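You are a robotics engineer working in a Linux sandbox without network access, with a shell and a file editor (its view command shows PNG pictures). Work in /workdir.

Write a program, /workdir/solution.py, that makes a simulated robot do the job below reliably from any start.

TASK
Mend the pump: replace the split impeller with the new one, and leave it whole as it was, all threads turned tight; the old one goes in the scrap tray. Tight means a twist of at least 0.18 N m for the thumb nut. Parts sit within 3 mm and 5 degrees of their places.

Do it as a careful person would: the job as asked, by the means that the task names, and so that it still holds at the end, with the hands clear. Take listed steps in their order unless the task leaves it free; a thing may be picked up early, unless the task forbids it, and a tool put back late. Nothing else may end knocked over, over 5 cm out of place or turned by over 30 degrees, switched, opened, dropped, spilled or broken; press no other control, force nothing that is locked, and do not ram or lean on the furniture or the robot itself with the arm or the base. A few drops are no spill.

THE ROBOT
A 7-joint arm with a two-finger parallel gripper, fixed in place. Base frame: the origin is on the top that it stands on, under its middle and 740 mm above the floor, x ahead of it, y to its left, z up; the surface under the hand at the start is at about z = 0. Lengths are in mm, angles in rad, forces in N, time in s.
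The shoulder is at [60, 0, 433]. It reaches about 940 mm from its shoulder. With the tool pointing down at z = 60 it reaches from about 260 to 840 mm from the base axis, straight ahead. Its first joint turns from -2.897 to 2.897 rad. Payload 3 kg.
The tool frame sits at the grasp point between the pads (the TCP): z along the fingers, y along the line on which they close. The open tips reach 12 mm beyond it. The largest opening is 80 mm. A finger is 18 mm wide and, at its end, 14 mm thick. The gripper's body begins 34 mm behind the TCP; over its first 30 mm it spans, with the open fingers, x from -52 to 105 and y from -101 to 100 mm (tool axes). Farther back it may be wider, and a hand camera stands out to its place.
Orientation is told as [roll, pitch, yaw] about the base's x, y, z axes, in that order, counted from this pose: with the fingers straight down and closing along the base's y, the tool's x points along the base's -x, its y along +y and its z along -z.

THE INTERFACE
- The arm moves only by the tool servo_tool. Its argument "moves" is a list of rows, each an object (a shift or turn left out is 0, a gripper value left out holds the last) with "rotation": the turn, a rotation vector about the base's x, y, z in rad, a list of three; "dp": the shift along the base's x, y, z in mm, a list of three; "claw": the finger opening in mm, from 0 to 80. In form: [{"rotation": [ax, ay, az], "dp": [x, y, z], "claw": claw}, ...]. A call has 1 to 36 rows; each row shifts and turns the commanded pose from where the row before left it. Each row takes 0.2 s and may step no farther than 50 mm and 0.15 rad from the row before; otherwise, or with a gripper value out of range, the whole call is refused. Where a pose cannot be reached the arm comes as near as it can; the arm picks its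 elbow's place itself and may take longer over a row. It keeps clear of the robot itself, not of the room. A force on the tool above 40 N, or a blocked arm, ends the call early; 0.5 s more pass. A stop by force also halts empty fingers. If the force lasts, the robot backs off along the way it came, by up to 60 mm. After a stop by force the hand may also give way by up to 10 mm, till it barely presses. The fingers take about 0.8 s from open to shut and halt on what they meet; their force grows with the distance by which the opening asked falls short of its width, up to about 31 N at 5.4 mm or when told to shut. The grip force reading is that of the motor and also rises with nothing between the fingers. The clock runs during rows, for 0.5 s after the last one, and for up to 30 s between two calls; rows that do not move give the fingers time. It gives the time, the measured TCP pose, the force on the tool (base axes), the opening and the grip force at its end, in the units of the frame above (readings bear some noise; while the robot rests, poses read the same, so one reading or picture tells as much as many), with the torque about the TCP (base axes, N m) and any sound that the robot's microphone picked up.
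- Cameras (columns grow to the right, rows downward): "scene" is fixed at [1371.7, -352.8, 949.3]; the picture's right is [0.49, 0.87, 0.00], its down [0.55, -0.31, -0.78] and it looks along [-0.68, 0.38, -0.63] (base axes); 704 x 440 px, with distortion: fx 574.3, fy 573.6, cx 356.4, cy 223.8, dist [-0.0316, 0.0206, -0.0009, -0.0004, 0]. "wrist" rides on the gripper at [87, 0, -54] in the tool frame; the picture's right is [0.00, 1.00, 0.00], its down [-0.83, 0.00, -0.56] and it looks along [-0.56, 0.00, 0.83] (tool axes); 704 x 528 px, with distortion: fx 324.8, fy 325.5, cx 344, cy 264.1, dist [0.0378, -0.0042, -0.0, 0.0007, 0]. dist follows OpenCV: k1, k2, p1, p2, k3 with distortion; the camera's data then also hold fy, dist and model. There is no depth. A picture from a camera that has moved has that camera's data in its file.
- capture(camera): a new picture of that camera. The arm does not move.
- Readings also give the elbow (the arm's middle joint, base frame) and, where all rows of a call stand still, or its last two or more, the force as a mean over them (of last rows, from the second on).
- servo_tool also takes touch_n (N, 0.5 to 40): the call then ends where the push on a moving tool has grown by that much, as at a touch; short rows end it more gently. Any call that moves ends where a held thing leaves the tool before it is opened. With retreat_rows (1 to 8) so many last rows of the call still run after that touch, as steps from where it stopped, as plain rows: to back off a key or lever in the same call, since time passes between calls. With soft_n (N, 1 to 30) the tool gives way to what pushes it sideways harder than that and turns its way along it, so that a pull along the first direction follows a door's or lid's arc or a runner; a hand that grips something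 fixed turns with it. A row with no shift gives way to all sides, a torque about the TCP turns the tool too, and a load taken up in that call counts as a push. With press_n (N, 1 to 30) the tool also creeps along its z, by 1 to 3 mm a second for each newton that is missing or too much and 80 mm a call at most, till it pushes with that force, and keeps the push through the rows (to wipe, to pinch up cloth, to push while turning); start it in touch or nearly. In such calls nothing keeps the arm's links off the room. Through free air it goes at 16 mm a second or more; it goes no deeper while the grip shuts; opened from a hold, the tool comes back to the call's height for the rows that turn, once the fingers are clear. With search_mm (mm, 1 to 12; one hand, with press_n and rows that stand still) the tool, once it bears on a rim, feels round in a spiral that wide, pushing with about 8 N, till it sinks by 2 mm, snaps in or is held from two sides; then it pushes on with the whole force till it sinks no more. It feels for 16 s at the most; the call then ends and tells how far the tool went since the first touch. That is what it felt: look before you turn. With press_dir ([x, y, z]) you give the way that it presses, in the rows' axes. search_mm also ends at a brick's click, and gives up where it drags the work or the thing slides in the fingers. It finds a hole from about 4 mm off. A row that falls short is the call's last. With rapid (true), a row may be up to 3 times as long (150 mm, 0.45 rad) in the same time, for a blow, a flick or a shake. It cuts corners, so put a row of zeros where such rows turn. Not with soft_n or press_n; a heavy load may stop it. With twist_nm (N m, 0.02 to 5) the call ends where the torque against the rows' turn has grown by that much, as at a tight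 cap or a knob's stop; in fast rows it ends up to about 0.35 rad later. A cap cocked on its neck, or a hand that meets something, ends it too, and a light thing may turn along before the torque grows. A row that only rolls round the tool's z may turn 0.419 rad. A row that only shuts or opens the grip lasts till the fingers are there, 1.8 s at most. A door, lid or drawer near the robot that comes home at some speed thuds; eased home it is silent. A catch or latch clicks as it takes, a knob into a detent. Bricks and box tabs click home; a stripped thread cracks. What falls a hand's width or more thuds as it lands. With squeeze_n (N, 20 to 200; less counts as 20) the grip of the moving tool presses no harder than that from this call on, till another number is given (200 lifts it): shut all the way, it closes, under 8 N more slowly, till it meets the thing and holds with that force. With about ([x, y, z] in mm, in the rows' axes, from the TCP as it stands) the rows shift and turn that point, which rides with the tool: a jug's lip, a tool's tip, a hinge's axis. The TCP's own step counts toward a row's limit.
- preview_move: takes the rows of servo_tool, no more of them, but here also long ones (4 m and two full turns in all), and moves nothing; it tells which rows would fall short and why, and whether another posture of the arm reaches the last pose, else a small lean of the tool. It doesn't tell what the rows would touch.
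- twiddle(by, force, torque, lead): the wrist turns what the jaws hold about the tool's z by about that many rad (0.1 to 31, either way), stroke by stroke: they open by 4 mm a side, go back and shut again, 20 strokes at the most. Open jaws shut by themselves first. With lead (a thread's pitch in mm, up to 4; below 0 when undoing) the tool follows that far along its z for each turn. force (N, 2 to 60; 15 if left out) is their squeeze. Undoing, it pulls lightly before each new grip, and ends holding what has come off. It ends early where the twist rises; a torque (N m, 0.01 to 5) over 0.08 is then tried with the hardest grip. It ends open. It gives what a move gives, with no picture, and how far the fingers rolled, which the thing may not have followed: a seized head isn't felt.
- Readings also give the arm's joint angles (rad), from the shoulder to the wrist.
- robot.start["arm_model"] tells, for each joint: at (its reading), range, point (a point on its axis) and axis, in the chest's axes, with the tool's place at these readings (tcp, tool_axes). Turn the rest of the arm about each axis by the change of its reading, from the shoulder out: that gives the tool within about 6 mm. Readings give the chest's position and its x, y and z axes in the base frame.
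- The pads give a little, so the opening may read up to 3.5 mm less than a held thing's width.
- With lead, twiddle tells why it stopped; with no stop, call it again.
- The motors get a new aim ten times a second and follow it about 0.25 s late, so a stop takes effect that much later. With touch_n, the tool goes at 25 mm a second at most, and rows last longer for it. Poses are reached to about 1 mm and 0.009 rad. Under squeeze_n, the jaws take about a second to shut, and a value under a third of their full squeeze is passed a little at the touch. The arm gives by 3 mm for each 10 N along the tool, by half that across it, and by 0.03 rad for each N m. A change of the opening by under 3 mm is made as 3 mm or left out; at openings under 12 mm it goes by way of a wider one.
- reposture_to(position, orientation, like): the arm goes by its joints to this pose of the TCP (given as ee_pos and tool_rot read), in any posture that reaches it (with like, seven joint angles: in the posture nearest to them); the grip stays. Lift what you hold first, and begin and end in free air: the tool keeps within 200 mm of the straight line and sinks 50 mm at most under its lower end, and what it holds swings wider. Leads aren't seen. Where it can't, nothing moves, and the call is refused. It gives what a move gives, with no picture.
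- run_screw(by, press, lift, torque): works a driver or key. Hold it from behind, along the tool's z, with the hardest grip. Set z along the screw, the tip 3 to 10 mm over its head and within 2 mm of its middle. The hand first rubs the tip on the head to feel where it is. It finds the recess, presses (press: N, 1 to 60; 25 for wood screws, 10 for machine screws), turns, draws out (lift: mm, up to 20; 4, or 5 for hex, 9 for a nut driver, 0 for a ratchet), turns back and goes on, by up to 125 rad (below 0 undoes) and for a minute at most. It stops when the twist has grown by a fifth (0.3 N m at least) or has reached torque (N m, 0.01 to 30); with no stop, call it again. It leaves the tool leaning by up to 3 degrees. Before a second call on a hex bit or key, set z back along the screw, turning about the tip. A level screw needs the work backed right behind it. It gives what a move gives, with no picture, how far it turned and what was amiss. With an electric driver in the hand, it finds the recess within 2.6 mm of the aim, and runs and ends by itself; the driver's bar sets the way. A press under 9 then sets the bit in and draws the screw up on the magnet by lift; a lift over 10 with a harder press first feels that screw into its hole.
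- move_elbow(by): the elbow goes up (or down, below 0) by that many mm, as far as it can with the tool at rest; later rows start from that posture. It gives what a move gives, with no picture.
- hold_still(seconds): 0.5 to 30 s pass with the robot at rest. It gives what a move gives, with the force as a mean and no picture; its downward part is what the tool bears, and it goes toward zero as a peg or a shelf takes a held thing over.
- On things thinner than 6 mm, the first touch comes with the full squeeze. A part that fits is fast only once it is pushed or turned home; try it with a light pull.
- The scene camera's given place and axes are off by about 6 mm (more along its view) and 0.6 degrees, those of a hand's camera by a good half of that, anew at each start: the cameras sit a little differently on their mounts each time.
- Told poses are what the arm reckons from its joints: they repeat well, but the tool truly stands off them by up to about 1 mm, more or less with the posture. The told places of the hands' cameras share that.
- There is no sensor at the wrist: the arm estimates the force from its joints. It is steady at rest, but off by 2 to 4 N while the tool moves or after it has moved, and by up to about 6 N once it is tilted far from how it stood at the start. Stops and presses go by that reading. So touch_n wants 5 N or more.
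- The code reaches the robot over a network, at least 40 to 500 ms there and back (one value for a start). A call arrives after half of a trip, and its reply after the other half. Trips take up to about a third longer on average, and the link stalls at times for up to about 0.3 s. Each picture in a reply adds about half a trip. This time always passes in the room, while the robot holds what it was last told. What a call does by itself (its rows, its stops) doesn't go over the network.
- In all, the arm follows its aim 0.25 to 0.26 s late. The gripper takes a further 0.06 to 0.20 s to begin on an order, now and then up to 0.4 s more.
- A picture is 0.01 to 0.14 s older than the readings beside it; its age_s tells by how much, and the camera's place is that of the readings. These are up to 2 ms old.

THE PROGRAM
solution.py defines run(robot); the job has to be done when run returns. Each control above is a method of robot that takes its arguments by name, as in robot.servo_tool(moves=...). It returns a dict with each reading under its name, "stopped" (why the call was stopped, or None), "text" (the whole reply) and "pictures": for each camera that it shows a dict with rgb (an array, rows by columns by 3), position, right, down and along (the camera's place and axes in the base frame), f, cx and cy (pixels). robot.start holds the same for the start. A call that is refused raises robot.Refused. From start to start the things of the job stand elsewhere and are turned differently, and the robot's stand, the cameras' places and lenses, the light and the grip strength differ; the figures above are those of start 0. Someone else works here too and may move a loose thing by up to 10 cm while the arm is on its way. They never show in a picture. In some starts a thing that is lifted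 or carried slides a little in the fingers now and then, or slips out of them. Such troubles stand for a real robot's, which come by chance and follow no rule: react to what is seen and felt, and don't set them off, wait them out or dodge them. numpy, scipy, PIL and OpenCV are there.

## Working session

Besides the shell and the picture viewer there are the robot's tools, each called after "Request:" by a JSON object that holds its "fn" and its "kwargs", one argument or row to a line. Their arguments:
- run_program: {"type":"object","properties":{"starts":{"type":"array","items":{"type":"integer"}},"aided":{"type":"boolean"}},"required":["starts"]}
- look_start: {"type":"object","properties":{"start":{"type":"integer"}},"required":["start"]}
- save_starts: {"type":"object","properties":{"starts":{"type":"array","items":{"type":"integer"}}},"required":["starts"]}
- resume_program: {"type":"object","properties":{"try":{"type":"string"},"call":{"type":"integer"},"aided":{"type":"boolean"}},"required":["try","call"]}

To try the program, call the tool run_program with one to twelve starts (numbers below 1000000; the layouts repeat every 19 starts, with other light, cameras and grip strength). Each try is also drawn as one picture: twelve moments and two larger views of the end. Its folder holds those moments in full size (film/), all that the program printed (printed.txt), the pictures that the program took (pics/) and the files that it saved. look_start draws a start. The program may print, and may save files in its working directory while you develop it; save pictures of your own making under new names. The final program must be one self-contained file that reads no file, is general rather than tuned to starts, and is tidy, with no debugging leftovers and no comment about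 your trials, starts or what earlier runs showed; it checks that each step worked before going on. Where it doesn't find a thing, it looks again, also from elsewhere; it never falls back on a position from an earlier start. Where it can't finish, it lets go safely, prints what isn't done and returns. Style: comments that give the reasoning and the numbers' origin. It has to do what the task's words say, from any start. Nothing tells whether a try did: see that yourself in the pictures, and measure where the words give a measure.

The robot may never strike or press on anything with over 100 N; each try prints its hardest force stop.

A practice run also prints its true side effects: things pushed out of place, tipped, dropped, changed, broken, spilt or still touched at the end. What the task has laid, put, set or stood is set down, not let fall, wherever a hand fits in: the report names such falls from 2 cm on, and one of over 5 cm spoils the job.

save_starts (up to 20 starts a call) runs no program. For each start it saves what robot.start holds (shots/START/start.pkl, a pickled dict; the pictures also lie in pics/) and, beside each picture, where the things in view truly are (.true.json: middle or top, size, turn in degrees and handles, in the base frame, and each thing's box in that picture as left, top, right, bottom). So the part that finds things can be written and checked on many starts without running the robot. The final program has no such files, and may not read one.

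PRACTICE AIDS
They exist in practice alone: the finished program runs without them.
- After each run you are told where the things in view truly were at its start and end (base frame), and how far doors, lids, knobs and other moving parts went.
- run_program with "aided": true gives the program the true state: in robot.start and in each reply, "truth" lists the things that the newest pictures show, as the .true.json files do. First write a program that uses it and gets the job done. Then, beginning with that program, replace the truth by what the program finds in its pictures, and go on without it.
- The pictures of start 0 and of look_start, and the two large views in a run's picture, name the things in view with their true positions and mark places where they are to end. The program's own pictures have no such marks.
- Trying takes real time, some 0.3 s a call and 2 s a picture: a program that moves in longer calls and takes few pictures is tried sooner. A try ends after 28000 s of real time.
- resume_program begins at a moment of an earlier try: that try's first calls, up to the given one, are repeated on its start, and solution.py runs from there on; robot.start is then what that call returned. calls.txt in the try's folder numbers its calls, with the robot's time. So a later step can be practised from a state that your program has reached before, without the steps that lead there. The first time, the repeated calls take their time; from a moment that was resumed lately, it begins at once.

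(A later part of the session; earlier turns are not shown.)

```bash
cd /workdir && cat runs/018_start0/printed.txt; n=$(grep -n 'put_on\|persist' runs/018_start0/log.txt | sed -n 11p | cut -d: -f1); tail -n +$n runs/018_start0/log.txt | sed 's/^ *//' | grep -v '^~fit' | cut -c1-175 | awk '/^seat|^screw_on/{p=1} /^persist/{p=0} p' | head -190
```

```text
seat(inlet cover) call 227 t 410.4
choose_goal(inlet cover) -> [549.9 144.8  95.8] yaw -0.6 tilt 0.0
offer(inlet cover, [ 0.  0. 96.] yaw 0.0 tilt 0.0) call 227 t 410.4
carry(inlet cover, [549.9 144.8  95.8] yaw -0.6 tilt 0.0, 25.50) call 227 t 410.4
>228  14 [-106.8  135.5  112.3]  -> [550.1, 144.8, 141.2] [0.005, -0.005, -2.899] w 24.7 F [-0.8, -0.4, 0.1] Mz 0.09 q3 0.23 q7 -2.88
LOOK 42 (call 229) T: inlet cover [550.0, 145.0] z [121.0, 143.0] yaw 0.0 tilt 1
match(inlet cover) -> [549.7 144.3 121.5] yaw -0.2 tilt 2.4
IN HAND [-0.4  0.2 19.7] change [-0.3  0.5 -0.5] [-2.2  0.3 -0.4]
>230  3 [ 0.9 -0.1 -3.7]  -> [551.5, 144.4, 138.2] [-0.038, -0.007, -2.897] w 24.7 F [-0.5, -0.7, 0.4] Mz -0.07 q3 0.278 q7 -2.939
>231  3 [-0.5  0.3 -0.7]  -> [550.5, 145.1, 137.1] [-0.038, -0.019, -2.906] w 24.7 F [-0.3, -0.9, -0.3] Mz -0.11 q3 0.279 q7 -2.932
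>232  3 [ 0.5 -0.4  0.4]  -> [551.3, 144.5, 137.1] [-0.033, -0.012, -2.906] w 24.7 F [-0.8, -1.5, -0.2] Mz 0.0 q3 0.271 q7 -2.923
LOOK 43 (call 233) T: inlet cover [551.0, 145.0] z [116.0, 140.0] yaw -1.0 tilt 2
match(inlet cover) -> [550.2 144.7 117.1] yaw -0.5 tilt 1.7
IN HAND [-0.8  0.2 20. ] change [-0.3 -0.   0.3] [ 1.1 -1.4 -0.2]
>234  3 [-0.3  0.4  0.9]  -> [550.4, 144.7, 138.3] [-0.023, 0.01, -2.908] w 24.7 F [-0.8, -1.0, 0.0] Mz -0.09 q3 0.253 q7 -2.901
>235  3 [ 0.6  0.2 -0.3]  -> [552.0, 145.2, 138.3] [-0.017, 0.018, -2.908] w 24.7 F [-1.0, -1.3, -0.1] Mz -0.05 q3 0.243 q7 -2.89
>236  3 [-1.  -0.3 -0.3]  -> [550.7, 144.9, 138.1] [-0.017, 0.005, -2.908] w 24.7 F [-1.1, -0.6, -0.4] Mz 0.0 q3 0.248 q7 -2.894
LOOK 44 (call 237) T: inlet cover [551.0, 145.0] z [117.0, 141.0] yaw -1.0 tilt 1
match(inlet cover) -> [550.1 144.9 118.2] yaw -0.8 tilt 1.3
IN HAND [-0.7  0.2 19.9] change [ 0.  -0.  -0.1] [-0.9  1.3  0.2]
>238  3 [ 0.7 -0.1 -0.4]  -> [551.3, 145.4, 138.0] [-0.033, -0.005, -2.908] w 24.7 F [-1.7, -0.9, -0.1] Mz -0.13 q3 0.272 q7 -2.92
>239  3 [ 0.1 -0.6 -0.3]  -> [550.7, 144.3, 136.8] [-0.04, -0.012, -2.908] w 24.7 F [-2.3, -0.5, 0.5] Mz 0.05 q3 0.279 q7 -2.93
>240  3 [0.7 0.5 0.9]  -> [552.0, 144.7, 137.9] [-0.033, -0.017, -2.899] w 24.7 F [-1.0, 0.2, 0.3] Mz 0.2 q3 0.278 q7 -2.932
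>241  10 [ -0.6   0.1 -24.2] {'touch_n': 14} -> [552.1, 144.4, 132.8] [-0.024, -0.014, -2.906] w 24.7 F [-0.1, -1.4, 1.1] Mz -0.05 q3 0.26 q7 -2.906 ## stopped in row 6: the f
>242  2 [-0.7  0.4  7.9] {'touch_n': 16} -> [551.2, 144.8, 140.5] [-0.044, -0.01, -2.906] w 24.7 F [-0.5, -0.8, 0.2] Mz 0.02 q3 0.293 q7 -2.936
offer(inlet cover, [ 0.  0. 96.] yaw 0.0 tilt 0.0) call 242 t 428.2
carry(inlet cover, [550.3 145.1  95.3] yaw -0.6 tilt 0.1, 25.50) call 242 t 428.2
>243  7 [ 0.2 -0.   0.2]  -> [551.4, 145.3, 141.0] [-0.031, -0.009, -2.908] w 24.7 F [-1.1, 1.0, -0.8] Mz 0.15 q3 0.286 q7 -2.911
LOOK 45 (call 244) T: inlet cover [551.0, 146.0] z [120.0, 144.0] yaw -1.0 tilt 2
match(inlet cover) -> [550.  145.6 120.9] yaw -0.9 tilt 1.8
IN HAND [-1.2  0.  20.1] change [-0.4 -0.1  0.1] [ 1.3 -1.4  0.1]
>245  3 [-0.3 -0.4 -3. ]  -> [550.8, 145.0, 138.1] [-0.014, 0.01, -2.899] w 24.7 F [-0.3, 0.4, -1.2] Mz 0.09 q3 0.255 q7 -2.882
LOOK 46 (call 246) T: inlet cover [551.0, 145.0] z [117.0, 141.0] yaw 0.0 tilt 1
match(inlet cover) -> [550.3 144.9 118.2] yaw -0.2 tilt 1.6
IN HAND [-0.7  0.3 19.9] change [ 0.5  0.3 -0.2] [-1.4  1.3 -0.1]
>247  3 [ 0.4 -0.2 -0.3]  -> [551.0, 144.5, 137.7] [-0.033, -0.01, -2.904] w 24.7 F [-0.5, 1.2, -0.8] Mz 0.18 q3 0.286 q7 -2.915
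LOOK 47 (call 248) T: inlet cover [551.0, 145.0] z [117.0, 140.0] yaw -1.0 tilt 2
match(inlet cover) -> [549.8 144.7 117.7] yaw -0.3 tilt 1.4
IN HAND [-1.   0.2 20.1] change [-0.3 -0.1  0.1] [ 0.7 -1.2 -0.2]
>249  3 [0.2 0.4 0.3]  -> [551.3, 144.9, 137.7] [-0.028, 0.009, -2.913] w 24.7 F [-0.9, 0.3, -0.9] Mz 0.0 q3 0.271 q7 -2.89
>250  10 [ -0.1   0.  -23.7] {'touch_n': 14} -> [550.8, 144.9, 115.7] [-0.018, 0.007, -2.906] w 24.7 F [-4.5, -1.4, 6.8] Mz 0.07 q3 0.23 q7 -2.859
let_go(inlet cover) call 250 t 437.1
>251  1 [0. 0. 0.]  -> [550.8, 144.9, 115.5] [-0.018, 0.007, -2.906] w 43.7 F [0.1, -0.5, 0.5] Mz -0.04 q3 0.229 q7 -2.857
>252  4 [ 0.  0. 45.]  -> [551.2, 145.2, 158.3] [-0.018, 0.007, -2.906] w 43.7 F [-0.7, -1.1, -0.8] Mz 0.1 q3 0.302 q7 -2.896
LOOK 48 (call 253) T: inlet cover [551.0, 146.0] z [96.0, 117.0] yaw 0.0 tilt 0
match(inlet cover) -> [550.4 145.4  96. ] yaw -1.0 tilt 0.2
screw_on(thumb nut) call 264 t 455.4
swing(thumb nut) -> (-0.82,2.39)
offer(thumb nut, [ 28.3  28.3 102. ] yaw 50.9 tilt 0.0) call 264 t 455.4
carry(thumb nut, [578.9 173.1 101.6] yaw 50.2 tilt 0.2, 19.50) call 264 t 455.4
>265  14 [ 29.2 167.9 111.6]  -> [579.5, 173.2, 150.9] [0.0, -0.007, 2.709] w 24.7 F [0.2, 0.4, 0.3] Mz -0.02 q3 0.18 q7 -2.255
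LOOK 51 (call 266) T: thumb nut [580.0, 174.0] z [121.0, 153.0] yaw -125.0 tilt 0
match(thumb nut) -> [579.1 173.3 120.7] yaw 50.3 tilt 0.4
IN HAND [-0.2  0.  30.2] change [-0.3 -0.1  0.4] [0.  0.1 0. ]
>267  3 [-0.6 -0.1 -2.6]  -> [578.9, 173.6, 148.6] [0.007, -0.002, 2.709] w 24.7 F [-0.9, -0.9, -0.1] Mz -0.05 q3 0.171 q7 -2.243
>268  3 [-0.  -0.5 -0.3]  -> [579.0, 173.6, 148.6] [0.007, -0.002, 2.709] w 24.7 F [-1.0, -0.9, -0.3] Mz -0.06 q3 0.171 q7 -2.243
>269  3 [-0.1 -0.5 -0.3]  -> [578.4, 172.4, 147.4] [0.007, -0.002, 2.7] w 24.7 F [-1.7, -0.7, 1.0] Mz 0.09 q3 0.169 q7 -2.236
>270  6 [  0.5   0.7 -11.6] {'touch_n': 12} -> [578.4, 173.0, 137.7] [0.0, -0.004, 2.7] w 24.7 F [-3.9, 0.2, 4.5] Mz 0.08 q3 0.168 q7 -2.236
>271  8 [0. 0. 0.] {'press_n': 7} -> [578.4, 173.1, 137.5] [0.0, -0.003, -0.485] w 24.7 F [-5.6, 0.9, 5.8] Mz 0.13 q3 -0.396 q7 0.466
>272  9 [0. 0. 0.]  -> [579.1, 172.8, 135.0] [0.003, -0.007, 2.71] w 42.7 F [-2.2, -1.8, -0.3] Mz -0.06 q3 0.236 q7 -2.185
>273  10 [-0.5  0.3  1.7] {'twist_nm': 0.3} -> [578.3, 173.0, 137.1] [-0.003, 0.004, -0.505] w 25.0 F [-1.0, -1.0, 2.3] Mz -0.1 q3 -0.387 q7 0.494
stroke(thumb nut) -> (-3.21,False)
>274  10 [0. 0. 0.]  -> [578.5, 173.1, 137.0] [-0.007, 0.005, 2.721] w 43.0 F [-0.8, 0.5, -1.0] Mz -0.09 q3 0.218 q7 -2.203
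>275  10 [ 0.1 -0.  -0.9] {'twist_nm': 0.3} -> [578.4, 172.9, 136.4] [0.005, -0.006, -0.506] w 25.0 F [-2.2, -0.2, 2.5] Mz -0.04 q3 -0.375 q7 0.494
stroke(thumb nut) -> (-3.21,False)
>276  10 [0. 0. 0.]  -> [578.7, 173.9, 136.1] [0.005, 0.002, 2.716] w 43.0 F [-1.5, 0.3, 0.4] Mz 0.1 q3 0.216 q7 -2.189
>277  10 [-0.1 -0.8 -0.5] {'twist_nm': 0.3} -> [577.4, 173.5, 135.7] [-0.005, -0.003, -0.499] w 25.0 F [-6.0, 1.8, 3.4] Mz -0.07 q3 -0.396 q7 0.487
stroke(thumb nut) -> (-3.21,False)
>278  10 [0. 0. 0.]  -> [579.1, 172.4, 134.9] [-0.003, -0.002, 2.721] w 43.0 F [-1.1, -0.5, 0.0] Mz -0.07 q3 0.241 q7 -2.189
>279  10 [-0.5  0.7  0.2] {'twist_nm': 0.3} -> [578.6, 172.7, 135.2] [0.003, -0.004, -0.511] w 25.0 F [-1.4, -0.6, 2.2] Mz -0.02 q3 -0.375 q7 0.496
stroke(thumb nut) -> (-3.22,False)
>280  10 [0. 0. 0.]  -> [578.1, 173.0, 135.0] [0.003, 0.003, 2.721] w 43.0 F [-0.4, -1.2, -0.4] Mz -0.08 q3 0.225 q7 -2.183
>281  10 [ 0.5  0.1 -0.4] {'twist_nm': 0.3} -> [578.2, 173.1, 134.5] [0.002, -0.007, -0.504] w 24.7 F [-1.4, -0.7, 1.9] Mz 0.06 q3 -0.393 q7 0.483
stroke(thumb nut) -> (-3.21,False)
>282  10 [0. 0. 0.]  -> [578.2, 172.9, 133.8] [-0.004, 0.0, 2.715] w 42.7 F [0.0, -0.8, -0.2] Mz 0.09 q3 0.237 q7 -2.182
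>283  10 [0.4 0.2 0.3] {'twist_nm': 0.3} -> [577.8, 173.1, 134.7] [0.003, -0.002, -0.496] w 25.0 F [-6.8, -2.7, 3.4] Mz -0.09 q3 -0.379 q7 0.475
stroke(thumb nut) -> (-3.20,False)
>284  10 [0. 0. 0.]  -> [578.8, 173.6, 133.6] [0.002, -0.005, 2.71] w 43.0 F [0.3, 0.2, 1.3] Mz 0.01 q3 0.239 q7 -2.178
>285  10 [-0.2 -0.5 -0. ] {'twist_nm': 0.3} -> [578.0, 173.0, 134.2] [0.003, -0.004, -0.504] w 24.7 F [-4.9, 1.5, 1.6] Mz 0.03 q3 -0.38 q7 0.485
stroke(thumb nut) -> (-3.21,False)
>286  10 [0. 0. 0.]  -> [578.5, 173.3, 133.2] [0.005, 0.002, 2.721] w 42.7 F [0.9, 0.2, 0.8] Mz 0.0 q3 0.232 q7 -2.176
>287  10 [ 0.1 -0.2 -0.1] {'twist_nm': 0.3} -> [577.5, 173.5, 133.2] [-0.005, 0.0, -0.508] w 25.0 F [-4.9, -0.7, 0.5] Mz -0.23 q3 -0.382 q7 0.497
stroke(thumb nut) -> (-3.22,False)
>288  10 [0. 0. 0.]  -> [578.5, 172.7, 132.8] [-0.004, 0.0, 2.718] w 43.0 F [0.0, -1.4, 0.3] Mz -0.22 q3 0.253 q7 -2.168
>289  10 [ 0.1  0.4 -0.2] {'twist_nm': 0.3} -> [578.1, 173.1, 133.3] [-0.005, -0.002, -0.501] w 24.7 F [-7.4, -2.6, 2.8] Mz 0.09 q3 -0.377 q7 0.496
stroke(thumb nut) -> (-3.21,False)
>290  10 [0. 0. 0.]  -> [578.8, 173.6, 131.8] [0.0, 0.0, 2.721] w 42.7 F [-0.9, 0.3, 0.0] Mz 0.06 q3 0.244 q7 -2.171
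>291  10 [-0.2 -0.5  0.3] {'twist_nm': 0.3} -> [577.6, 173.5, 133.3] [0.0, 0.0, -0.504] w 25.0 F [-6.8, 0.2, 4.1] Mz -0.05 q3 -0.374 q7 0.49
stroke(thumb nut) -> (-3.21,False)
>292  10 [0. 0. 0.]  -> [578.1, 172.5, 132.2] [-0.002, -0.002, 2.714] w 43.0 F [-1.7, -1.0, 0.6] Mz 0.07 q3 0.251 q7 -2.168
>293  10 [ 0.5  0.6 -0.7] {'twist_nm': 0.3} -> [578.3, 172.9, 132.2] [0.0, 0.0, -0.487] w 25.0 F [-5.3, -2.7, 1.1] Mz 0.29 q3 -0.368 q7 0.476
stroke(thumb nut) -> (-3.19,False)
>294  9 [0. 0. 0.]  -> [579.3, 173.4, 131.5] [0.003, 0.0, 2.704] w 43.0 F [-0.2, 0.3, 1.0] Mz -0.08 q3 0.246 q7 -2.15
>295  10 [-0.7 -0.3 -0.5] {'twist_nm': 0.3} -> [579.4, 172.5, 131.3] [-0.003, 0.0, -0.496] w 25.0 F [-5.2, -1.1, 8.1] Mz 0.41 q3 -0.37 q7 0.485
stroke(thumb nut) -> (-3.20,False)
>296  10 [0. 0. 0.]  -> [578.5, 172.6, 130.7] [0.002, -0.002, 2.707] w 43.0 F [-1.9, -1.3, 0.1] Mz -0.13 q3 0.253 q7 -2.15
>297  10 [ 0.1  0.5 -0. ] {'twist_nm': 0.3} -> [578.4, 172.8, 131.4] [-0.004, 0.0, 2.705] w 25.0 F [0.5, -0.1, -0.4] Mz 0.15 q3 0.255 q7 -2.15 ## stopped in row 2: the torque 
stroke(thumb nut) -> (-0.00,True)
>298  17 [ 0.2  0.3 -0.4] {'twist_nm': 0.3} -> [578.2, 173.1, 131.0] [0.002, -0.007, 1.513] w 25.0 F [1.1, 0.4, 0.9] Mz 0.33 q3 0.051 q7 -1.159
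stroke(thumb nut) -> (-1.19,False)
>299  4 [0. 0. 0.]  -> [578.3, 173.2, 131.6] [0.005, 0.002, 2.708] w 43.0 F [0.7, -0.9, -0.6] Mz -0.07 q3 0.255 q7 -2.14
>300  17 [ 0.3 -0.1 -0.6] {'twist_nm': 0.3} -> [578.4, 173.1, 130.9] [0.0, 0.0, 1.513] w 25.0 F [-5.3, -3.7, 5.6] Mz 0.34 q3 0.047 q7 -1.147
stroke(thumb nut) -> (-1.19,False)
>301  1 [0. 0. 0.]  -> [578.5, 173.1, 130.9] [0.0, 0.0, 1.512] w 43.0 F [-1.1, -0.4, 0.5] Mz 0.03 q3 0.049 q7 -1.147
>302  4 [ 0.  0. 45.]  -> [578.9, 173.3, 175.9] [-0.002, -0.002, 1.505] w 43.0 F [0.4, -0.5, -0.5] Mz 0.05 q3 0.061 q7 -1.145
LOOK 52 (call 303) T: thumb nut [578.0, 173.0] z [102.0, 134.0] yaw 175.0 tilt 0
match(thumb nut) -> [578.  173.2 101. ] yaw 44.4 tilt 0.2
screw_on(thumb nut) call 316 t 577.9
swing(thumb nut) -> (-0.82,2.39)
offer(thumb nut, [-28.3 -28.3 102. ] yaw -103.4 tilt 0.0) call 316 t 577.9
carry(thumb nut, [521.1 117.3 101.8] yaw -104.1 tilt 0.2, 19.50) call 316 t 577.9
>317  17 [136.1 -42.5 111.7]  -> [521.9, 117.1, 151.5] [0.004, -0.005, 2.632] w 24.7 F [-2.1, -0.3, -2.2] Mz 0.14 q3 0.265 q7 -2.168
LOOK 55 (call 318) T: thumb nut [522.0, 117.0] z [122.0, 154.0] yaw -101.0 tilt 1
match(thumb nut) -> [521.6 116.6 121.3] yaw -104.2 tilt 0.3
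IN HAND [ 0.1  0.4 30.2] change [0.  0.9 0.5] [-0.2  0.1  0. ]
>319  3 [ 0.6 -0.  -3.3]  -> [521.7, 116.9, 148.4] [0.004, -0.005, 2.632] w 24.7 F [-1.3, -0.9, -1.3] Mz -0.08 q3 0.26 q7 -2.164
>320  3 [ 0.8  0.2 -0.2]  -> [523.2, 117.2, 148.3] [0.004, -0.014, 2.641] w 24.7 F [-2.0, -0.2, -0.3] Mz 0.06 q3 0.272 q7 -2.183
>321  3 [-0.7 -0.1 -0.1]  -> [521.6, 117.0, 147.9] [0.004, -0.014, 2.641] w 24.7 F [-1.6, 0.0, -0.6] Mz -0.06 q3 0.272 q7 -2.182
>322  7 [  0.9   0.1 -12.2] {'touch_n': 12} -> [522.3, 117.2, 142.6] [0.005, -0.014, 2.632] w 24.7 F [-2.2, 0.2, 0.6] Mz 0.04 q3 0.26 q7 -2.164 ## stopped in row 7: the force 
>323  8 [0. 0. 0.] {'press_n': 7} -> [521.7, 116.2, 137.6] [0.007, -0.011, -0.567] w 24.7 F [-4.7, -4.5, 5.9] Mz -0.08 q3 -0.318 q7 0.49
>324  9 [0. 0. 0.]  -> [522.0, 117.3, 135.3] [0.011, -0.005, 2.639] w 42.7 F [-1.5, 0.5, -1.1] Mz 0.07 q3 0.272 q7 -2.107
>325  10 [ 0.1 -0.6  1.2] {'twist_nm': 0.3} -> [521.3, 116.6, 137.0] [-0.002, -0.003, -0.571] w 25.0 F [-6.7, -1.7, 4.0] Mz -0.03 q3 -0.318 q7 0.508
stroke(thumb nut) -> (-3.20,False)
>326  10 [0. 0. 0.]  -> [523.1, 116.5, 136.5] [0.0, -0.006, 2.637] w 43.0 F [0.4, -0.8, 0.6] Mz -0.04 q3 0.286 q7 -2.114
>327  10 [-1.   0.2 -0.5] {'twist_nm': 0.3} -> [521.9, 115.9, 136.2] [0.0, 0.0, -0.576] w 24.7 F [0.8, -2.3, 1.8] Mz 0.0 q3 -0.309 q7 0.51
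stroke(thumb nut) -> (-3.21,False)
>328  10 [0. 0. 0.]  -> [520.9, 116.5, 135.5] [0.0, 0.007, 2.639] w 42.7 F [-2.4, -0.8, 0.5] Mz 0.02 q3 0.281 q7 -2.08
>329  10 [ 1.2  0.2 -0. ] {'twist_nm': 0.3} -> [520.8, 116.6, 135.8] [-0.002, -0.002, -0.569] w 25.0 F [-5.7, -1.3, 4.0] Mz 0.07 q3 -0.298 q7 0.515
stroke(thumb nut) -> (-3.20,False)
>330  10 [0. 0. 0.]  -> [523.1, 116.9, 135.4] [-0.007, 0.0, 2.635] w 43.0 F [-0.5, -0.4, 0.6] Mz -0.14 q3 0.304 q7 -2.084
>331  10 [-1.  -0.2 -0.4] {'twist_nm': 0.3} -> [521.9, 116.3, 134.6] [0.004, -0.003, -0.581] w 24.7 F [-3.0, -2.5, 1.1] Mz -0.06 q3 -0.281 q7 0.527
stroke(thumb nut) -> (-3.21,False)
>332  10 [0. 0. 0.]  -> [521.5, 117.5, 134.3] [0.009, -0.004, 2.642] w 42.7 F [-0.8, -0.7, 0.0] Mz 0.01 q3 0.305 q7 -2.075
>333  10 [ 0.6 -0.8  0.2] {'twist_nm': 0.3} -> [521.3, 116.6, 134.9] [-0.007, -0.004, -0.581] w 25.0 F [-3.9, 0.1, 2.8] Mz -0.03 q3 -0.3 q7 0.541
stroke(thumb nut) -> (-3.21,False)
>334  10 [0. 0. 0.]  -> [522.6, 116.1, 134.4] [-0.007, -0.004, 2.649] w 43.0 F [-0.8, -1.2, -0.9] Mz -0.17 q3 0.318 q7 -2.093
>335  10 [-0.5  0.6 -0.4] {'twist_nm': 0.3} -> [521.6, 116.3, 133.9] [0.0, 0.003, -0.578] w 25.0 F [-1.7, -0.1, 0.6] Mz -0.01 q3 -0.276 q7 0.529
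stroke(thumb nut) -> (-3.21,False)
>336  10 [0. 0. 0.]  -> [521.9, 117.0, 133.5] [0.005, 0.002, 2.639] w 43.0 F [0.5, -1.2, -1.4] Mz -0.1 q3 0.305 q7 -2.063
>337  10 [ 0.2 -0.3 -0.1] {'twist_nm': 0.3} -> [521.9, 116.3, 134.1] [-0.005, 0.0, -0.58] w 24.7 F [-2.5, -0.9, 2.1] Mz 0.08 q3 -0.288 q7 0.539
stroke(thumb nut) -> (-3.21,False)
>338  10 [0. 0. 0.]  -> [522.0, 116.7, 133.4] [0.002, 0.002, 2.646] w 42.7 F [-2.0, 0.3, 0.1] Mz 0.05 q3 0.307 q7 -2.066
>339  10 [ 0.1 -0.  -0.5] {'twist_nm': 0.3} -> [521.8, 116.3, 133.1] [-0.007, 0.002, -0.581] w 25.0 F [-1.5, 0.9, -0.9] Mz -0.04 q3 -0.284 q7 0.541
stroke(thumb nut) -> (-3.21,False)
>340  10 [0. 0. 0.]  -> [522.1, 116.5, 132.8] [-0.006, 0.003, 2.646] w 43.0 F [-2.3, -0.3, -0.9] Mz -0.2 q3 0.309 q7 -2.065
>341  10 [-0.   0.2 -0.4] {'twist_nm': 0.3} -> [521.3, 116.5, 132.3] [0.002, -0.005, -0.583] w 25.0 F [-3.1, 1.1, -0.6] Mz -0.14 q3 -0.272 q7 0.536
stroke(thumb nut) -> (-3.22,False)
>342  10 [0. 0. 0.]  -> [522.6, 116.7, 132.2] [0.003, -0.003, 2.647] w 43.0 F [-0.4, -0.7, 1.9] Mz -0.08 q3 0.318 q7 -2.066
>343  10 [-0.5 -0.  -0.3] {'twist_nm': 0.3} -> [521.8, 116.3, 131.6] [-0.002, -0.002, -0.581] w 24.7 F [-1.0, -0.4, 0.5] Mz 0.06 q3 -0.278 q7 0.532
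stroke(thumb nut) -> (-3.21,False)
>344  10 [0. 0. 0.]  -> [521.8, 116.6, 131.2] [0.002, -0.004, 2.646] w 43.0 F [-0.2, -0.4, -0.7] Mz -0.07 q3 0.318 q7 -2.063
>345  10 [0.3 0.1 0.2] {'twist_nm': 0.3} -> [521.6, 116.1, 132.2] [-0.002, 0.003, -0.581] w 25.0 F [-2.6, 0.8, 3.1] Mz 0.25 q3 -0.272 q7 0.536
stroke(thumb nut) -> (-3.21,False)
>346  10 [0. 0. 0.]  -> [522.6, 116.6, 131.4] [0.0, 0.002, 2.646] w 43.0 F [-0.9, -0.3, -0.2] Mz -0.08 q3 0.311 q7 -2.059
>347  10 [-0.5  0.1 -0.5] {'twist_nm': 0.3} -> [521.0, 116.8, 131.3] [0.0, 0.0, 2.443] w 24.7 F [-3.9, 0.1, -1.0] Mz 0.04 q3 0.283 q7 -1.887 ## stopped in row 4: the torque gr
stroke(thumb nut) -> (-0.19,True)
>348  2 [0. 0. 0.]  -> [521.4, 116.9, 131.4] [0.002, 0.002, 2.642] w 42.7 F [-0.7, 0.0, -1.6] Mz 0.0 q3 0.318 q7 -2.046
>349  17 [ 0.7 -0.2 -0.6] {'twist_nm': 0.3} -> [522.3, 116.0, 131.2] [0.002, 0.0, 2.465] w 24.7 F [-0.3, -0.8, -1.3] Mz -0.09 q3 0.291 q7 -1.902 ## stopped in row 6: the torqu
stroke(thumb nut) -> (-0.17,True)
>350  2 [0. 0. 0.]  -> [522.3, 116.0, 131.2] [0.002, 0.002, 2.639] w 42.7 F [-1.2, -1.8, 0.4] Mz -0.09 q3 0.323 q7 -2.042
>351  17 [-0.2  0.7 -0.4] {'twist_nm': 0.3} -> [521.4, 116.6, 131.2] [0.0, 0.0, 2.609] w 25.0 F [1.6, -1.6, -0.6] Mz -0.21 q3 0.319 q7 -2.016 ## stopped in row 4: the torque g
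stroke(thumb nut) -> (-0.02,True)
>352  1 [0. 0. 0.]  -> [521.4, 116.6, 131.2] [0.002, 0.0, 2.611] w 43.0 F [0.9, -0.9, -0.7] Mz -0.05 q3 0.319 q7 -2.016
>353  4 [ 0.  0. 45.]  -> [520.9, 116.4, 176.1] [0.002, 0.0, 2.611] w 43.0 F [-1.3, -0.8, -1.2] Mz -0.01 q3 0.433 q7 -2.101
LOOK 56 (call 354) T: thumb nut [522.0, 117.0] z [102.0, 134.0] yaw -156.0 tilt 0
match(thumb nut) -> [521.8 116.4 101.8] yaw -135.4 tilt 0.4
>355  5 [  0.   0. 100.]  -> [521.3, 116.5, 275.7] [0.0, 0.0, 2.611] w 43.0 F [-1.0, 0.1, -1.7] Mz -0.03 q3 0.592 q7 -2.328
cpu 21.076647722
```

Request:
{"fn": "run_program", "kwargs": {
  "starts": [1,2,3,4,5,6,7,8,9,10,11,12],
  "aided": true
}}

```text
start 1: the program ran to its end; ended at 784 s after 339 calls; force stops 0; side effects: none; picture: runs/019_start1/film.png
truly, at the start (base frame, mm): new impeller middle [161.0, 731.0, 11.0], turned 164.0 degrees; pump chamber middle [195.0, 593.0, 83.0], turned -90.0 degrees; inlet cover middle [195.0, 600.0, 106.0], turned -90.0 degrees; thumb nut middle [223.0, 572.0, 118.0], turned -90.0 degrees; thumb nut middle [166.0, 628.0, 118.0], turned -90.0 degrees; scrap tray top [216.0, 437.0, 4.0], turned 94.0 degrees; purple cotton reel middle [-55.0, 420.0, 28.0], turned -91.0 degrees
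truly, at the end (base frame, mm): new impeller middle [195.0, 600.0, 84.0], turned 29.0 degrees; pump chamber middle [195.0, 594.0, 83.0], turned -90.0 degrees; inlet cover middle [195.0, 601.0, 106.0], turned -90.0 degrees; thumb nut middle [223.0, 572.0, 118.0], turned 121.0 degrees; thumb nut middle [166.0, 628.0, 118.0], turned -66.0 degrees; split impeller middle [218.0, 434.0, 15.0], turned -58.0 degrees; scrap tray top [216.0, 437.0, 4.0], turned 94.0 degrees; pump leaflet middle [432.0, 709.0, 133.0], turned -84.0 degrees; scrap tray middle [216.0, 437.0, 15.0], turned 94.0 degrees; purple cotton reel middle [-55.0, 420.0, 28.0], turned -91.0 degrees; green cotton reel middle [-135.0, 780.0, 28.0], turned -93.0 degrees
take_off thumb nut the arm did not get where it was sent (stopped in row 8: the held thing left the tool; the
put_on thumb nut the thumb nut is not where it was

start 2: the program ran to its end; ended at 648 s after 328 calls; force stops 0; side effects: none; picture: runs/019_start2/film.png
truly, at the start (base frame, mm): new impeller middle [543.0, 120.0, 11.0], turned -51.0 degrees; pump chamber middle [457.0, 245.0, 83.0], turned 0.0 degrees; inlet cover middle [450.0, 245.0, 106.0], turned 0.0 degrees; thumb nut middle [478.0, 273.0, 118.0], turned 0.0 degrees; thumb nut middle [422.0, 217.0, 118.0], turned 0.0 degrees; scrap tray top [703.0, 223.0, 4.0], turned 164.0 degrees; purple cotton reel middle [630.0, -5.0, 28.0], turned -1.0 degrees; green cotton reel middle [270.0, -85.0, 28.0], turned -3.0 degrees; scrap tray middle [703.0, 223.0, 15.0], turned 164.0 degrees
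truly, at the end (base frame, mm): new impeller middle [450.0, 245.0, 84.0], turned -63.0 degrees; pump chamber middle [457.0, 245.0, 83.0], turned 0.0 degrees; inlet cover middle [451.0, 245.0, 106.0], turned 0.0 degrees; thumb nut middle [478.0, 273.0, 118.0], turned 109.0 degrees; thumb nut middle [422.0, 217.0, 118.0], turned -147.0 degrees; split impeller middle [705.0, 219.0, 15.0], turned -80.0 degrees; scrap tray top [703.0, 223.0, 4.0], turned 164.0 degrees; pump leaflet middle [489.0, 534.0, 133.0], turned 6.0 degrees; scrap tray middle [703.0, 223.0, 15.0], turned 164.0 degrees; purple cotton reel middle [630.0, -5.0, 28.0], turned -1.0 degrees; green cotton reel middle [270.0, -85.0, 28.0], turned -3.0 degrees

start 3: the program ran to its end; ended at 430 s after 199 calls; force stops 0; side effects: drain impeller is still touched; picture: runs/019_start3/film.png
truly, at the start (base frame, mm): new impeller middle [82.0, 553.0, 11.0], turned -170.0 degrees; pump chamber middle [150.0, 496.0, 83.0], turned 45.0 degrees; inlet cover middle [145.0, 491.0, 106.0], turned 45.0 degrees; thumb nut middle [145.0, 531.0, 118.0], turned 45.0 degrees; thumb nut middle [145.0, 451.0, 118.0], turned 45.0 degrees; split impeller middle [145.0, 491.0, 84.0], turned 45.0 degrees; scrap tray top [221.0, 657.0, 4.0], turned 91.0 degrees; purple cotton reel middle [449.0, 442.0, 28.0], turned 44.0 degrees; scrap tray middle [221.0, 657.0, 15.0], turned 91.0 degrees
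truly, at the end (base frame, mm): new impeller middle [80.0, 545.0, 199.0], turned -18.0 degrees; pump chamber middle [320.0, 479.0, 13.0], turned 20.0 degrees; inlet cover middle [171.0, 325.0, 11.0], turned 39.0 degrees; thumb nut middle [246.0, 396.0, 16.0], turned -137.0 degrees; thumb nut middle [30.0, 375.0, 16.0], turned -38.0 degrees; split impeller middle [221.0, 659.0, 15.0], turned 1.0 degrees; scrap tray top [221.0, 657.0, 4.0], turned 91.0 degrees; pump leaflet middle [-9.0, 741.0, 133.0], turned 53.0 degrees; scrap tray middle [221.0, 657.0, 15.0], turned 91.0 degrees; purple cotton reel middle [449.0, 442.0, 28.0], turned 44.0 degrees
put_on new impeller there is no room to fit the new impeller
put_on new impeller there is no room to fit the new impeller
put_on new impeller there is no room to fit the new impeller
Not done: gave up

start 4: the program ran to its end; ended at 338 s after 171 calls; force stops 0; side effects: none; picture: runs/019_start4/film.png
truly, at the start (base frame, mm): new impeller middle [255.0, 562.0, 11.0], turned -81.0 degrees; pump chamber middle [185.0, 461.0, 83.0], turned 45.0 degrees; inlet cover middle [180.0, 456.0, 106.0], turned 45.0 degrees; thumb nut middle [180.0, 496.0, 118.0], turned 45.0 degrees; thumb nut middle [180.0, 416.0, 118.0], turned 45.0 degrees; scrap tray top [373.0, 506.0, 4.0], turned 91.0 degrees; purple cotton reel middle [484.0, 407.0, 28.0], turned 44.0 degrees; green cotton reel middle [286.0, 96.0, 28.0], turned 42.0 degrees
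truly, at the end (base frame, mm): new impeller middle [255.0, 562.0, 11.0], turned -81.0 degrees; pump chamber middle [311.0, 262.0, 13.0], turned 19.0 degrees; inlet cover middle [382.0, 360.0, 11.0], turned 38.0 degrees; thumb nut middle [280.0, 360.0, 16.0], turned -116.0 degrees; thumb nut middle [209.0, 295.0, 16.0], turned -58.0 degrees; split impeller middle [375.0, 504.0, 15.0], turned -2.0 degrees; scrap tray top [373.0, 506.0, 4.0], turned 91.0 degrees; scrap tray middle [373.0, 506.0, 15.0], turned 91.0 degrees; purple cotton reel middle [484.0, 407.0, 28.0], turned 44.0 degrees; pump leaflet middle [75.0, 655.0, 133.0], turned 60.0 degrees
throw_out split impeller the split impeller is not where it was put
Not done: the split impeller is lost

start 5: the program ran to its end; ended at 386 s after 181 calls; force stops 0; side effects: drain worn is still touched; picture: runs/019_start5/film.png
truly, at the start (base frame, mm): new impeller middle [456.0, 304.0, 11.0], turned -102.0 degrees; pump chamber middle [362.0, 426.0, 83.0], turned 45.0 degrees; inlet cover middle [357.0, 421.0, 106.0], turned 45.0 degrees; thumb nut middle [357.0, 461.0, 118.0], turned 45.0 degrees; thumb nut middle [357.0, 381.0, 118.0], turned 45.0 degrees; split impeller middle [357.0, 421.0, 84.0], turned 45.0 degrees; scrap tray top [619.0, 549.0, 4.0], turned -124.0 degrees; pump leaflet middle [139.0, 503.0, 133.0], turned 57.0 degrees; green cotton reel middle [463.0, 60.0, 28.0], turned 42.0 degrees; purple cotton reel middle [661.0, 371.0, 28.0], turned 44.0 degrees
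truly, at the end (base frame, mm): new impeller middle [456.0, 304.0, 11.0], turned -102.0 degrees; pump chamber middle [568.0, 299.0, 13.0], turned -20.0 degrees; inlet cover middle [376.0, 231.0, 11.0], turned 19.0 degrees; thumb nut middle [521.0, 391.0, 16.0], turned -73.0 degrees; thumb nut middle [281.0, 265.0, 16.0], turned -97.0 degrees; split impeller middle [357.0, 421.0, 199.0], turned 145.0 degrees; scrap tray top [619.0, 549.0, 4.0], turned -124.0 degrees; pump leaflet middle [139.0, 503.0, 133.0], turned 57.0 degrees; scrap tray middle [619.0, 549.0, 15.0], turned -124.0 degrees; purple cotton reel middle [661.0, 371.0, 28.0], turned 44.0 degrees; green cotton reel middle [463.0, 60.0, 28.0], turned 42.0 degrees
throw_out split impeller there is no room to reach into the tray
throw_out split impeller there is no room to reach into the tray
throw_out split impeller there is no room to reach into the tray
Not done: gave up

start 6: the program ran to its end; ended at 324 s after 160 calls; force stops 0; side effects: none; picture: runs/019_start6/film.png
truly, at the start (base frame, mm): new impeller middle [787.0, 40.0, 11.0], turned 151.0 degrees; pump chamber middle [557.0, 145.0, 83.0], turned 0.0 degrees; inlet cover middle [550.0, 145.0, 106.0], turned 0.0 degrees; thumb nut middle [578.0, 173.0, 118.0], turned 0.0 degrees; thumb nut middle [522.0, 116.0, 118.0], turned 0.0 degrees; scrap tray top [719.0, 212.0, 4.0], turned 110.0 degrees; green cotton reel middle [370.0, -185.0, 28.0], turned -3.0 degrees
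truly, at the end (base frame, mm): new impeller middle [787.0, 40.0, 11.0], turned 151.0 degrees; pump chamber middle [662.0, 7.0, 13.0], turned -20.0 degrees; inlet cover middle [456.0, 4.0, 11.0], turned -20.0 degrees; thumb nut middle [551.0, 5.0, 16.0], turned -156.0 degrees; thumb nut middle [386.0, 145.0, 16.0], turned -133.0 degrees; split impeller middle [721.0, 210.0, 15.0], turned -1.0 degrees; scrap tray top [719.0, 212.0, 4.0], turned 110.0 degrees; scrap tray middle [719.0, 212.0, 15.0], turned 110.0 degrees; pump leaflet middle [640.0, 438.0, 133.0], turned 5.0 degrees; purple cotton reel middle [730.0, -105.0, 28.0], turned -1.0 degrees
                      ~~~~~~^^
  File "solution.py", line 967, in <lambda>
    self.reach(part, lambda: self.choose_grasp(part, goals))
                             ~~~~~~~~~~~~~~~~~^^^^^^^^^^^^^
  File "solution.py", line 1247, in g
    try: r = f(self, *a, **k)
             ~^^^^^^^^^^^^^^^
  File "solution.py", line 930, in choose_grasp
    room = min(self.room_at(part.pose @ grasp, part.opening, points), 12)
                            ~~~~~~~~~~^~~~~~~
ValueError: matmul: Input operand 0 does not have enough dimensions (has 0, gufunc core with signature (n?,k),(k,m?)->(n?,m?) requires 1)

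start 7: the program ran to its end; ended at 409 s after 206 calls; force stops 0; side effects: drain impeller is still touched; picture: runs/019_start7/film.png
truly, at the start (base frame, mm): new impeller middle [636.0, 106.0, 11.0], turned 77.0 degrees; pump chamber middle [507.0, 245.0, 83.0], turned 0.0 degrees; inlet cover middle [500.0, 245.0, 106.0], turned 0.0 degrees; thumb nut middle [528.0, 273.0, 118.0], turned 0.0 degrees; thumb nut middle [472.0, 217.0, 118.0], turned 0.0 degrees; split impeller middle [500.0, 245.0, 84.0], turned 0.0 degrees; scrap tray top [798.0, 188.0, 4.0], turned 29.0 degrees; purple cotton reel middle [680.0, -5.0, 28.0], turned -1.0 degrees; green cotton reel middle [320.0, -85.0, 28.0], turned -3.0 degrees; scrap tray middle [798.0, 188.0, 15.0], turned 29.0 degrees; pump leaflet middle [458.0, 515.0, 133.0], turned 5.0 degrees
truly, at the end (base frame, mm): new impeller middle [694.0, 30.0, 199.0], turned -70.0 degrees; pump chamber middle [571.0, 28.0, 13.0], turned -20.0 degrees; inlet cover middle [396.0, 110.0, 11.0], turned -19.0 degrees; thumb nut middle [500.0, 105.0, 16.0], turned -172.0 degrees; thumb nut middle [336.0, 245.0, 16.0], turned -157.0 degrees; split impeller middle [797.0, 187.0, 15.0], turned 41.0 degrees; scrap tray top [798.0, 188.0, 4.0], turned 29.0 degrees; purple cotton reel middle [680.0, -5.0, 28.0], turned -1.0 degrees; scrap tray middle [798.0, 188.0, 15.0], turned 29.0 degrees; green cotton reel middle [320.0, -85.0, 28.0], turned -3.0 degrees
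put_on new impeller there is no room to fit the new impeller
put_on new impeller there is no room to fit the new impeller
put_on new impeller there is no room to fit the new impeller
Not done: gave up

start 8: the program ran to its end; ended at 426 s after 187 calls; force stops 0; side effects: none; picture: runs/019_start8/film.png
truly, at the start (base frame, mm): new impeller middle [482.0, 300.0, 11.0], turned 132.0 degrees; pump chamber middle [507.0, 195.0, 83.0], turned 0.0 degrees; inlet cover middle [500.0, 195.0, 106.0], turned 0.0 degrees; thumb nut middle [528.0, 223.0, 118.0], turned 0.0 degrees; thumb nut middle [472.0, 167.0, 118.0], turned 0.0 degrees; scrap tray top [683.0, 250.0, 4.0], turned -99.0 degrees; pump leaflet middle [429.0, 446.0, 133.0], turned 2.0 degrees
truly, at the end (base frame, mm): new impeller middle [482.0, 300.0, 11.0], turned 132.0 degrees; pump chamber middle [606.0, 53.0, 13.0], turned -20.0 degrees; inlet cover middle [405.0, 55.0, 11.0], turned -19.0 degrees; thumb nut middle [501.0, 56.0, 16.0], turned -177.0 degrees; thumb nut middle [335.0, 195.0, 16.0], turned -160.0 degrees; split impeller middle [680.0, 251.0, 15.0], turned -39.0 degrees; scrap tray top [683.0, 250.0, 4.0], turned -99.0 degrees; scrap tray middle [683.0, 250.0, 15.0], turned -99.0 degrees; pump leaflet middle [429.0, 446.0, 133.0], turned 2.0 degrees; purple cotton reel middle [680.0, -55.0, 28.0], turned -1.0 degrees
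put_on new impeller there is no room to take the new impeller
put_on new impeller there is no room to take the new impeller
put_on new impeller there is no room to take the new impeller
Not done: gave up

start 9: the program ran to its end; ended at 663 s after 324 calls; force stops 0; side effects: none; picture: runs/019_start9/film.png
truly, at the start (base frame, mm): new impeller middle [426.0, 78.0, 11.0], turned 46.0 degrees; pump chamber middle [457.0, 195.0, 83.0], turned 0.0 degrees; inlet cover middle [450.0, 195.0, 106.0], turned 0.0 degrees; thumb nut middle [478.0, 223.0, 118.0], turned 0.0 degrees; thumb nut middle [422.0, 167.0, 118.0], turned 0.0 degrees; split impeller middle [450.0, 195.0, 84.0], turned 0.0 degrees; scrap tray top [598.0, 120.0, 4.0], turned 91.0 degrees; pump leaflet middle [419.0, 457.0, 133.0], turned -10.0 degrees; scrap tray middle [598.0, 120.0, 15.0], turned 91.0 degrees; purple cotton reel middle [630.0, -55.0, 28.0], turned -1.0 degrees
truly, at the end (base frame, mm): new impeller middle [450.0, 195.0, 84.0], turned 0.0 degrees; pump chamber middle [457.0, 195.0, 83.0], turned 0.0 degrees; inlet cover middle [451.0, 195.0, 106.0], turned 0.0 degrees; thumb nut middle [478.0, 223.0, 118.0], turned -53.0 degrees; thumb nut middle [422.0, 167.0, 118.0], turned 173.0 degrees; split impeller middle [601.0, 120.0, 15.0], turned -21.0 degrees; scrap tray top [598.0, 120.0, 4.0], turned 91.0 degrees; scrap tray middle [598.0, 120.0, 15.0], turned 91.0 degrees; pump leaflet middle [419.0, 457.0, 133.0], turned -10.0 degrees; purple cotton reel middle [630.0, -55.0, 28.0], turned -1.0 degrees; green cotton reel middle [270.0, -135.0, 28.0], turned -3.0 degrees

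start 10: the program ran to its end; ended at 710 s after 321 calls; force stops 0; side effects: none; picture: runs/019_start10/film.png
truly, at the start (base frame, mm): new impeller middle [513.0, 268.0, 11.0], turned -40.0 degrees; pump chamber middle [507.0, 145.0, 83.0], turned 0.0 degrees; inlet cover middle [500.0, 145.0, 106.0], turned 0.0 degrees; thumb nut middle [528.0, 173.0, 118.0], turned 0.0 degrees; thumb nut middle [472.0, 117.0, 118.0], turned 0.0 degrees; scrap tray top [770.0, 21.0, 4.0], turned 162.0 degrees; green cotton reel middle [320.0, -185.0, 28.0], turned -3.0 degrees; purple cotton reel middle [680.0, -105.0, 28.0], turned -1.0 degrees
truly, at the end (base frame, mm): new impeller middle [500.0, 145.0, 84.0], turned -61.0 degrees; pump chamber middle [507.0, 144.0, 83.0], turned 0.0 degrees; inlet cover middle [500.0, 145.0, 106.0], turned 0.0 degrees; thumb nut middle [528.0, 173.0, 118.0], turned -114.0 degrees; thumb nut middle [472.0, 117.0, 118.0], turned 177.0 degrees; split impeller middle [768.0, 22.0, 15.0], turned 1.0 degrees; scrap tray top [770.0, 21.0, 4.0], turned 162.0 degrees; pump leaflet middle [502.0, 430.0, 133.0], turned -3.0 degrees; purple cotton reel middle [680.0, -105.0, 28.0], turned -1.0 degrees; scrap tray middle [770.0, 21.0, 15.0], turned 162.0 degrees; green cotton reel middle [320.0, -185.0, 28.0], turned -3.0 degrees

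start 11: the program ran to its end; ended at 643 s after 323 calls; force stops 0; side effects: none; picture: runs/019_start11/film.png
truly, at the start (base frame, mm): new impeller middle [571.0, 55.0, 11.0], turned 77.0 degrees; pump chamber middle [457.0, 145.0, 83.0], turned 0.0 degrees; inlet cover middle [450.0, 145.0, 106.0], turned 0.0 degrees; thumb nut middle [478.0, 173.0, 118.0], turned 0.0 degrees; thumb nut middle [422.0, 117.0, 118.0], turned 0.0 degrees; split impeller middle [450.0, 145.0, 84.0], turned 0.0 degrees; scrap tray top [614.0, 205.0, 4.0], turned -59.0 degrees; pump leaflet middle [446.0, 460.0, 133.0], turned 1.0 degrees; scrap tray middle [614.0, 205.0, 15.0], turned -59.0 degrees
truly, at the end (base frame, mm): new impeller middle [450.0, 145.0, 84.0], turned 60.0 degrees; pump chamber middle [457.0, 145.0, 83.0], turned 0.0 degrees; inlet cover middle [450.0, 146.0, 106.0], turned 0.0 degrees; thumb nut middle [478.0, 173.0, 118.0], turned -96.0 degrees; thumb nut middle [422.0, 117.0, 118.0], turned 134.0 degrees; split impeller middle [616.0, 206.0, 15.0], turned 1.0 degrees; scrap tray top [614.0, 205.0, 4.0], turned -59.0 degrees; scrap tray middle [614.0, 205.0, 15.0], turned -59.0 degrees; pump leaflet middle [446.0, 460.0, 133.0], turned 1.0 degrees; purple cotton reel middle [630.0, -105.0, 28.0], turned -1.0 degrees

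start 12: the program ran to its end; ended at 776 s after 320 calls; force stops 0; side effects: none; picture: runs/019_start12/film.png
truly, at the start (base frame, mm): new impeller middle [516.0, 199.0, 11.0], turned -76.0 degrees; pump chamber middle [457.0, 95.0, 83.0], turned 0.0 degrees; inlet cover middle [450.0, 95.0, 106.0], turned 0.0 degrees; thumb nut middle [478.0, 123.0, 118.0], turned 0.0 degrees; thumb nut middle [422.0, 67.0, 118.0], turned 0.0 degrees; split impeller middle [450.0, 95.0, 84.0], turned 0.0 degrees; scrap tray top [700.0, 155.0, 4.0], turned 0.0 degrees; purple cotton reel middle [630.0, -155.0, 28.0], turned -1.0 degrees
truly, at the end (base frame, mm): new impeller middle [450.0, 95.0, 84.0], turned 120.0 degrees; pump chamber middle [457.0, 95.0, 83.0], turned 0.0 degrees; inlet cover middle [450.0, 95.0, 106.0], turned 0.0 degrees; thumb nut middle [478.0, 123.0, 118.0], turned -105.0 degrees; thumb nut middle [422.0, 67.0, 118.0], turned -57.0 degrees; split impeller middle [703.0, 158.0, 15.0], turned -1.0 degrees; scrap tray top [700.0, 155.0, 4.0], turned 0.0 degrees; pump leaflet middle [373.0, 379.0, 133.0], turned 9.0 degrees; purple cotton reel middle [630.0, -155.0, 28.0], turned -1.0 degrees; scrap tray middle [700.0, 155.0, 15.0], turned 0.0 degrees; green cotton reel middle [270.0, -235.0, 28.0], turned -3.0 degrees
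```

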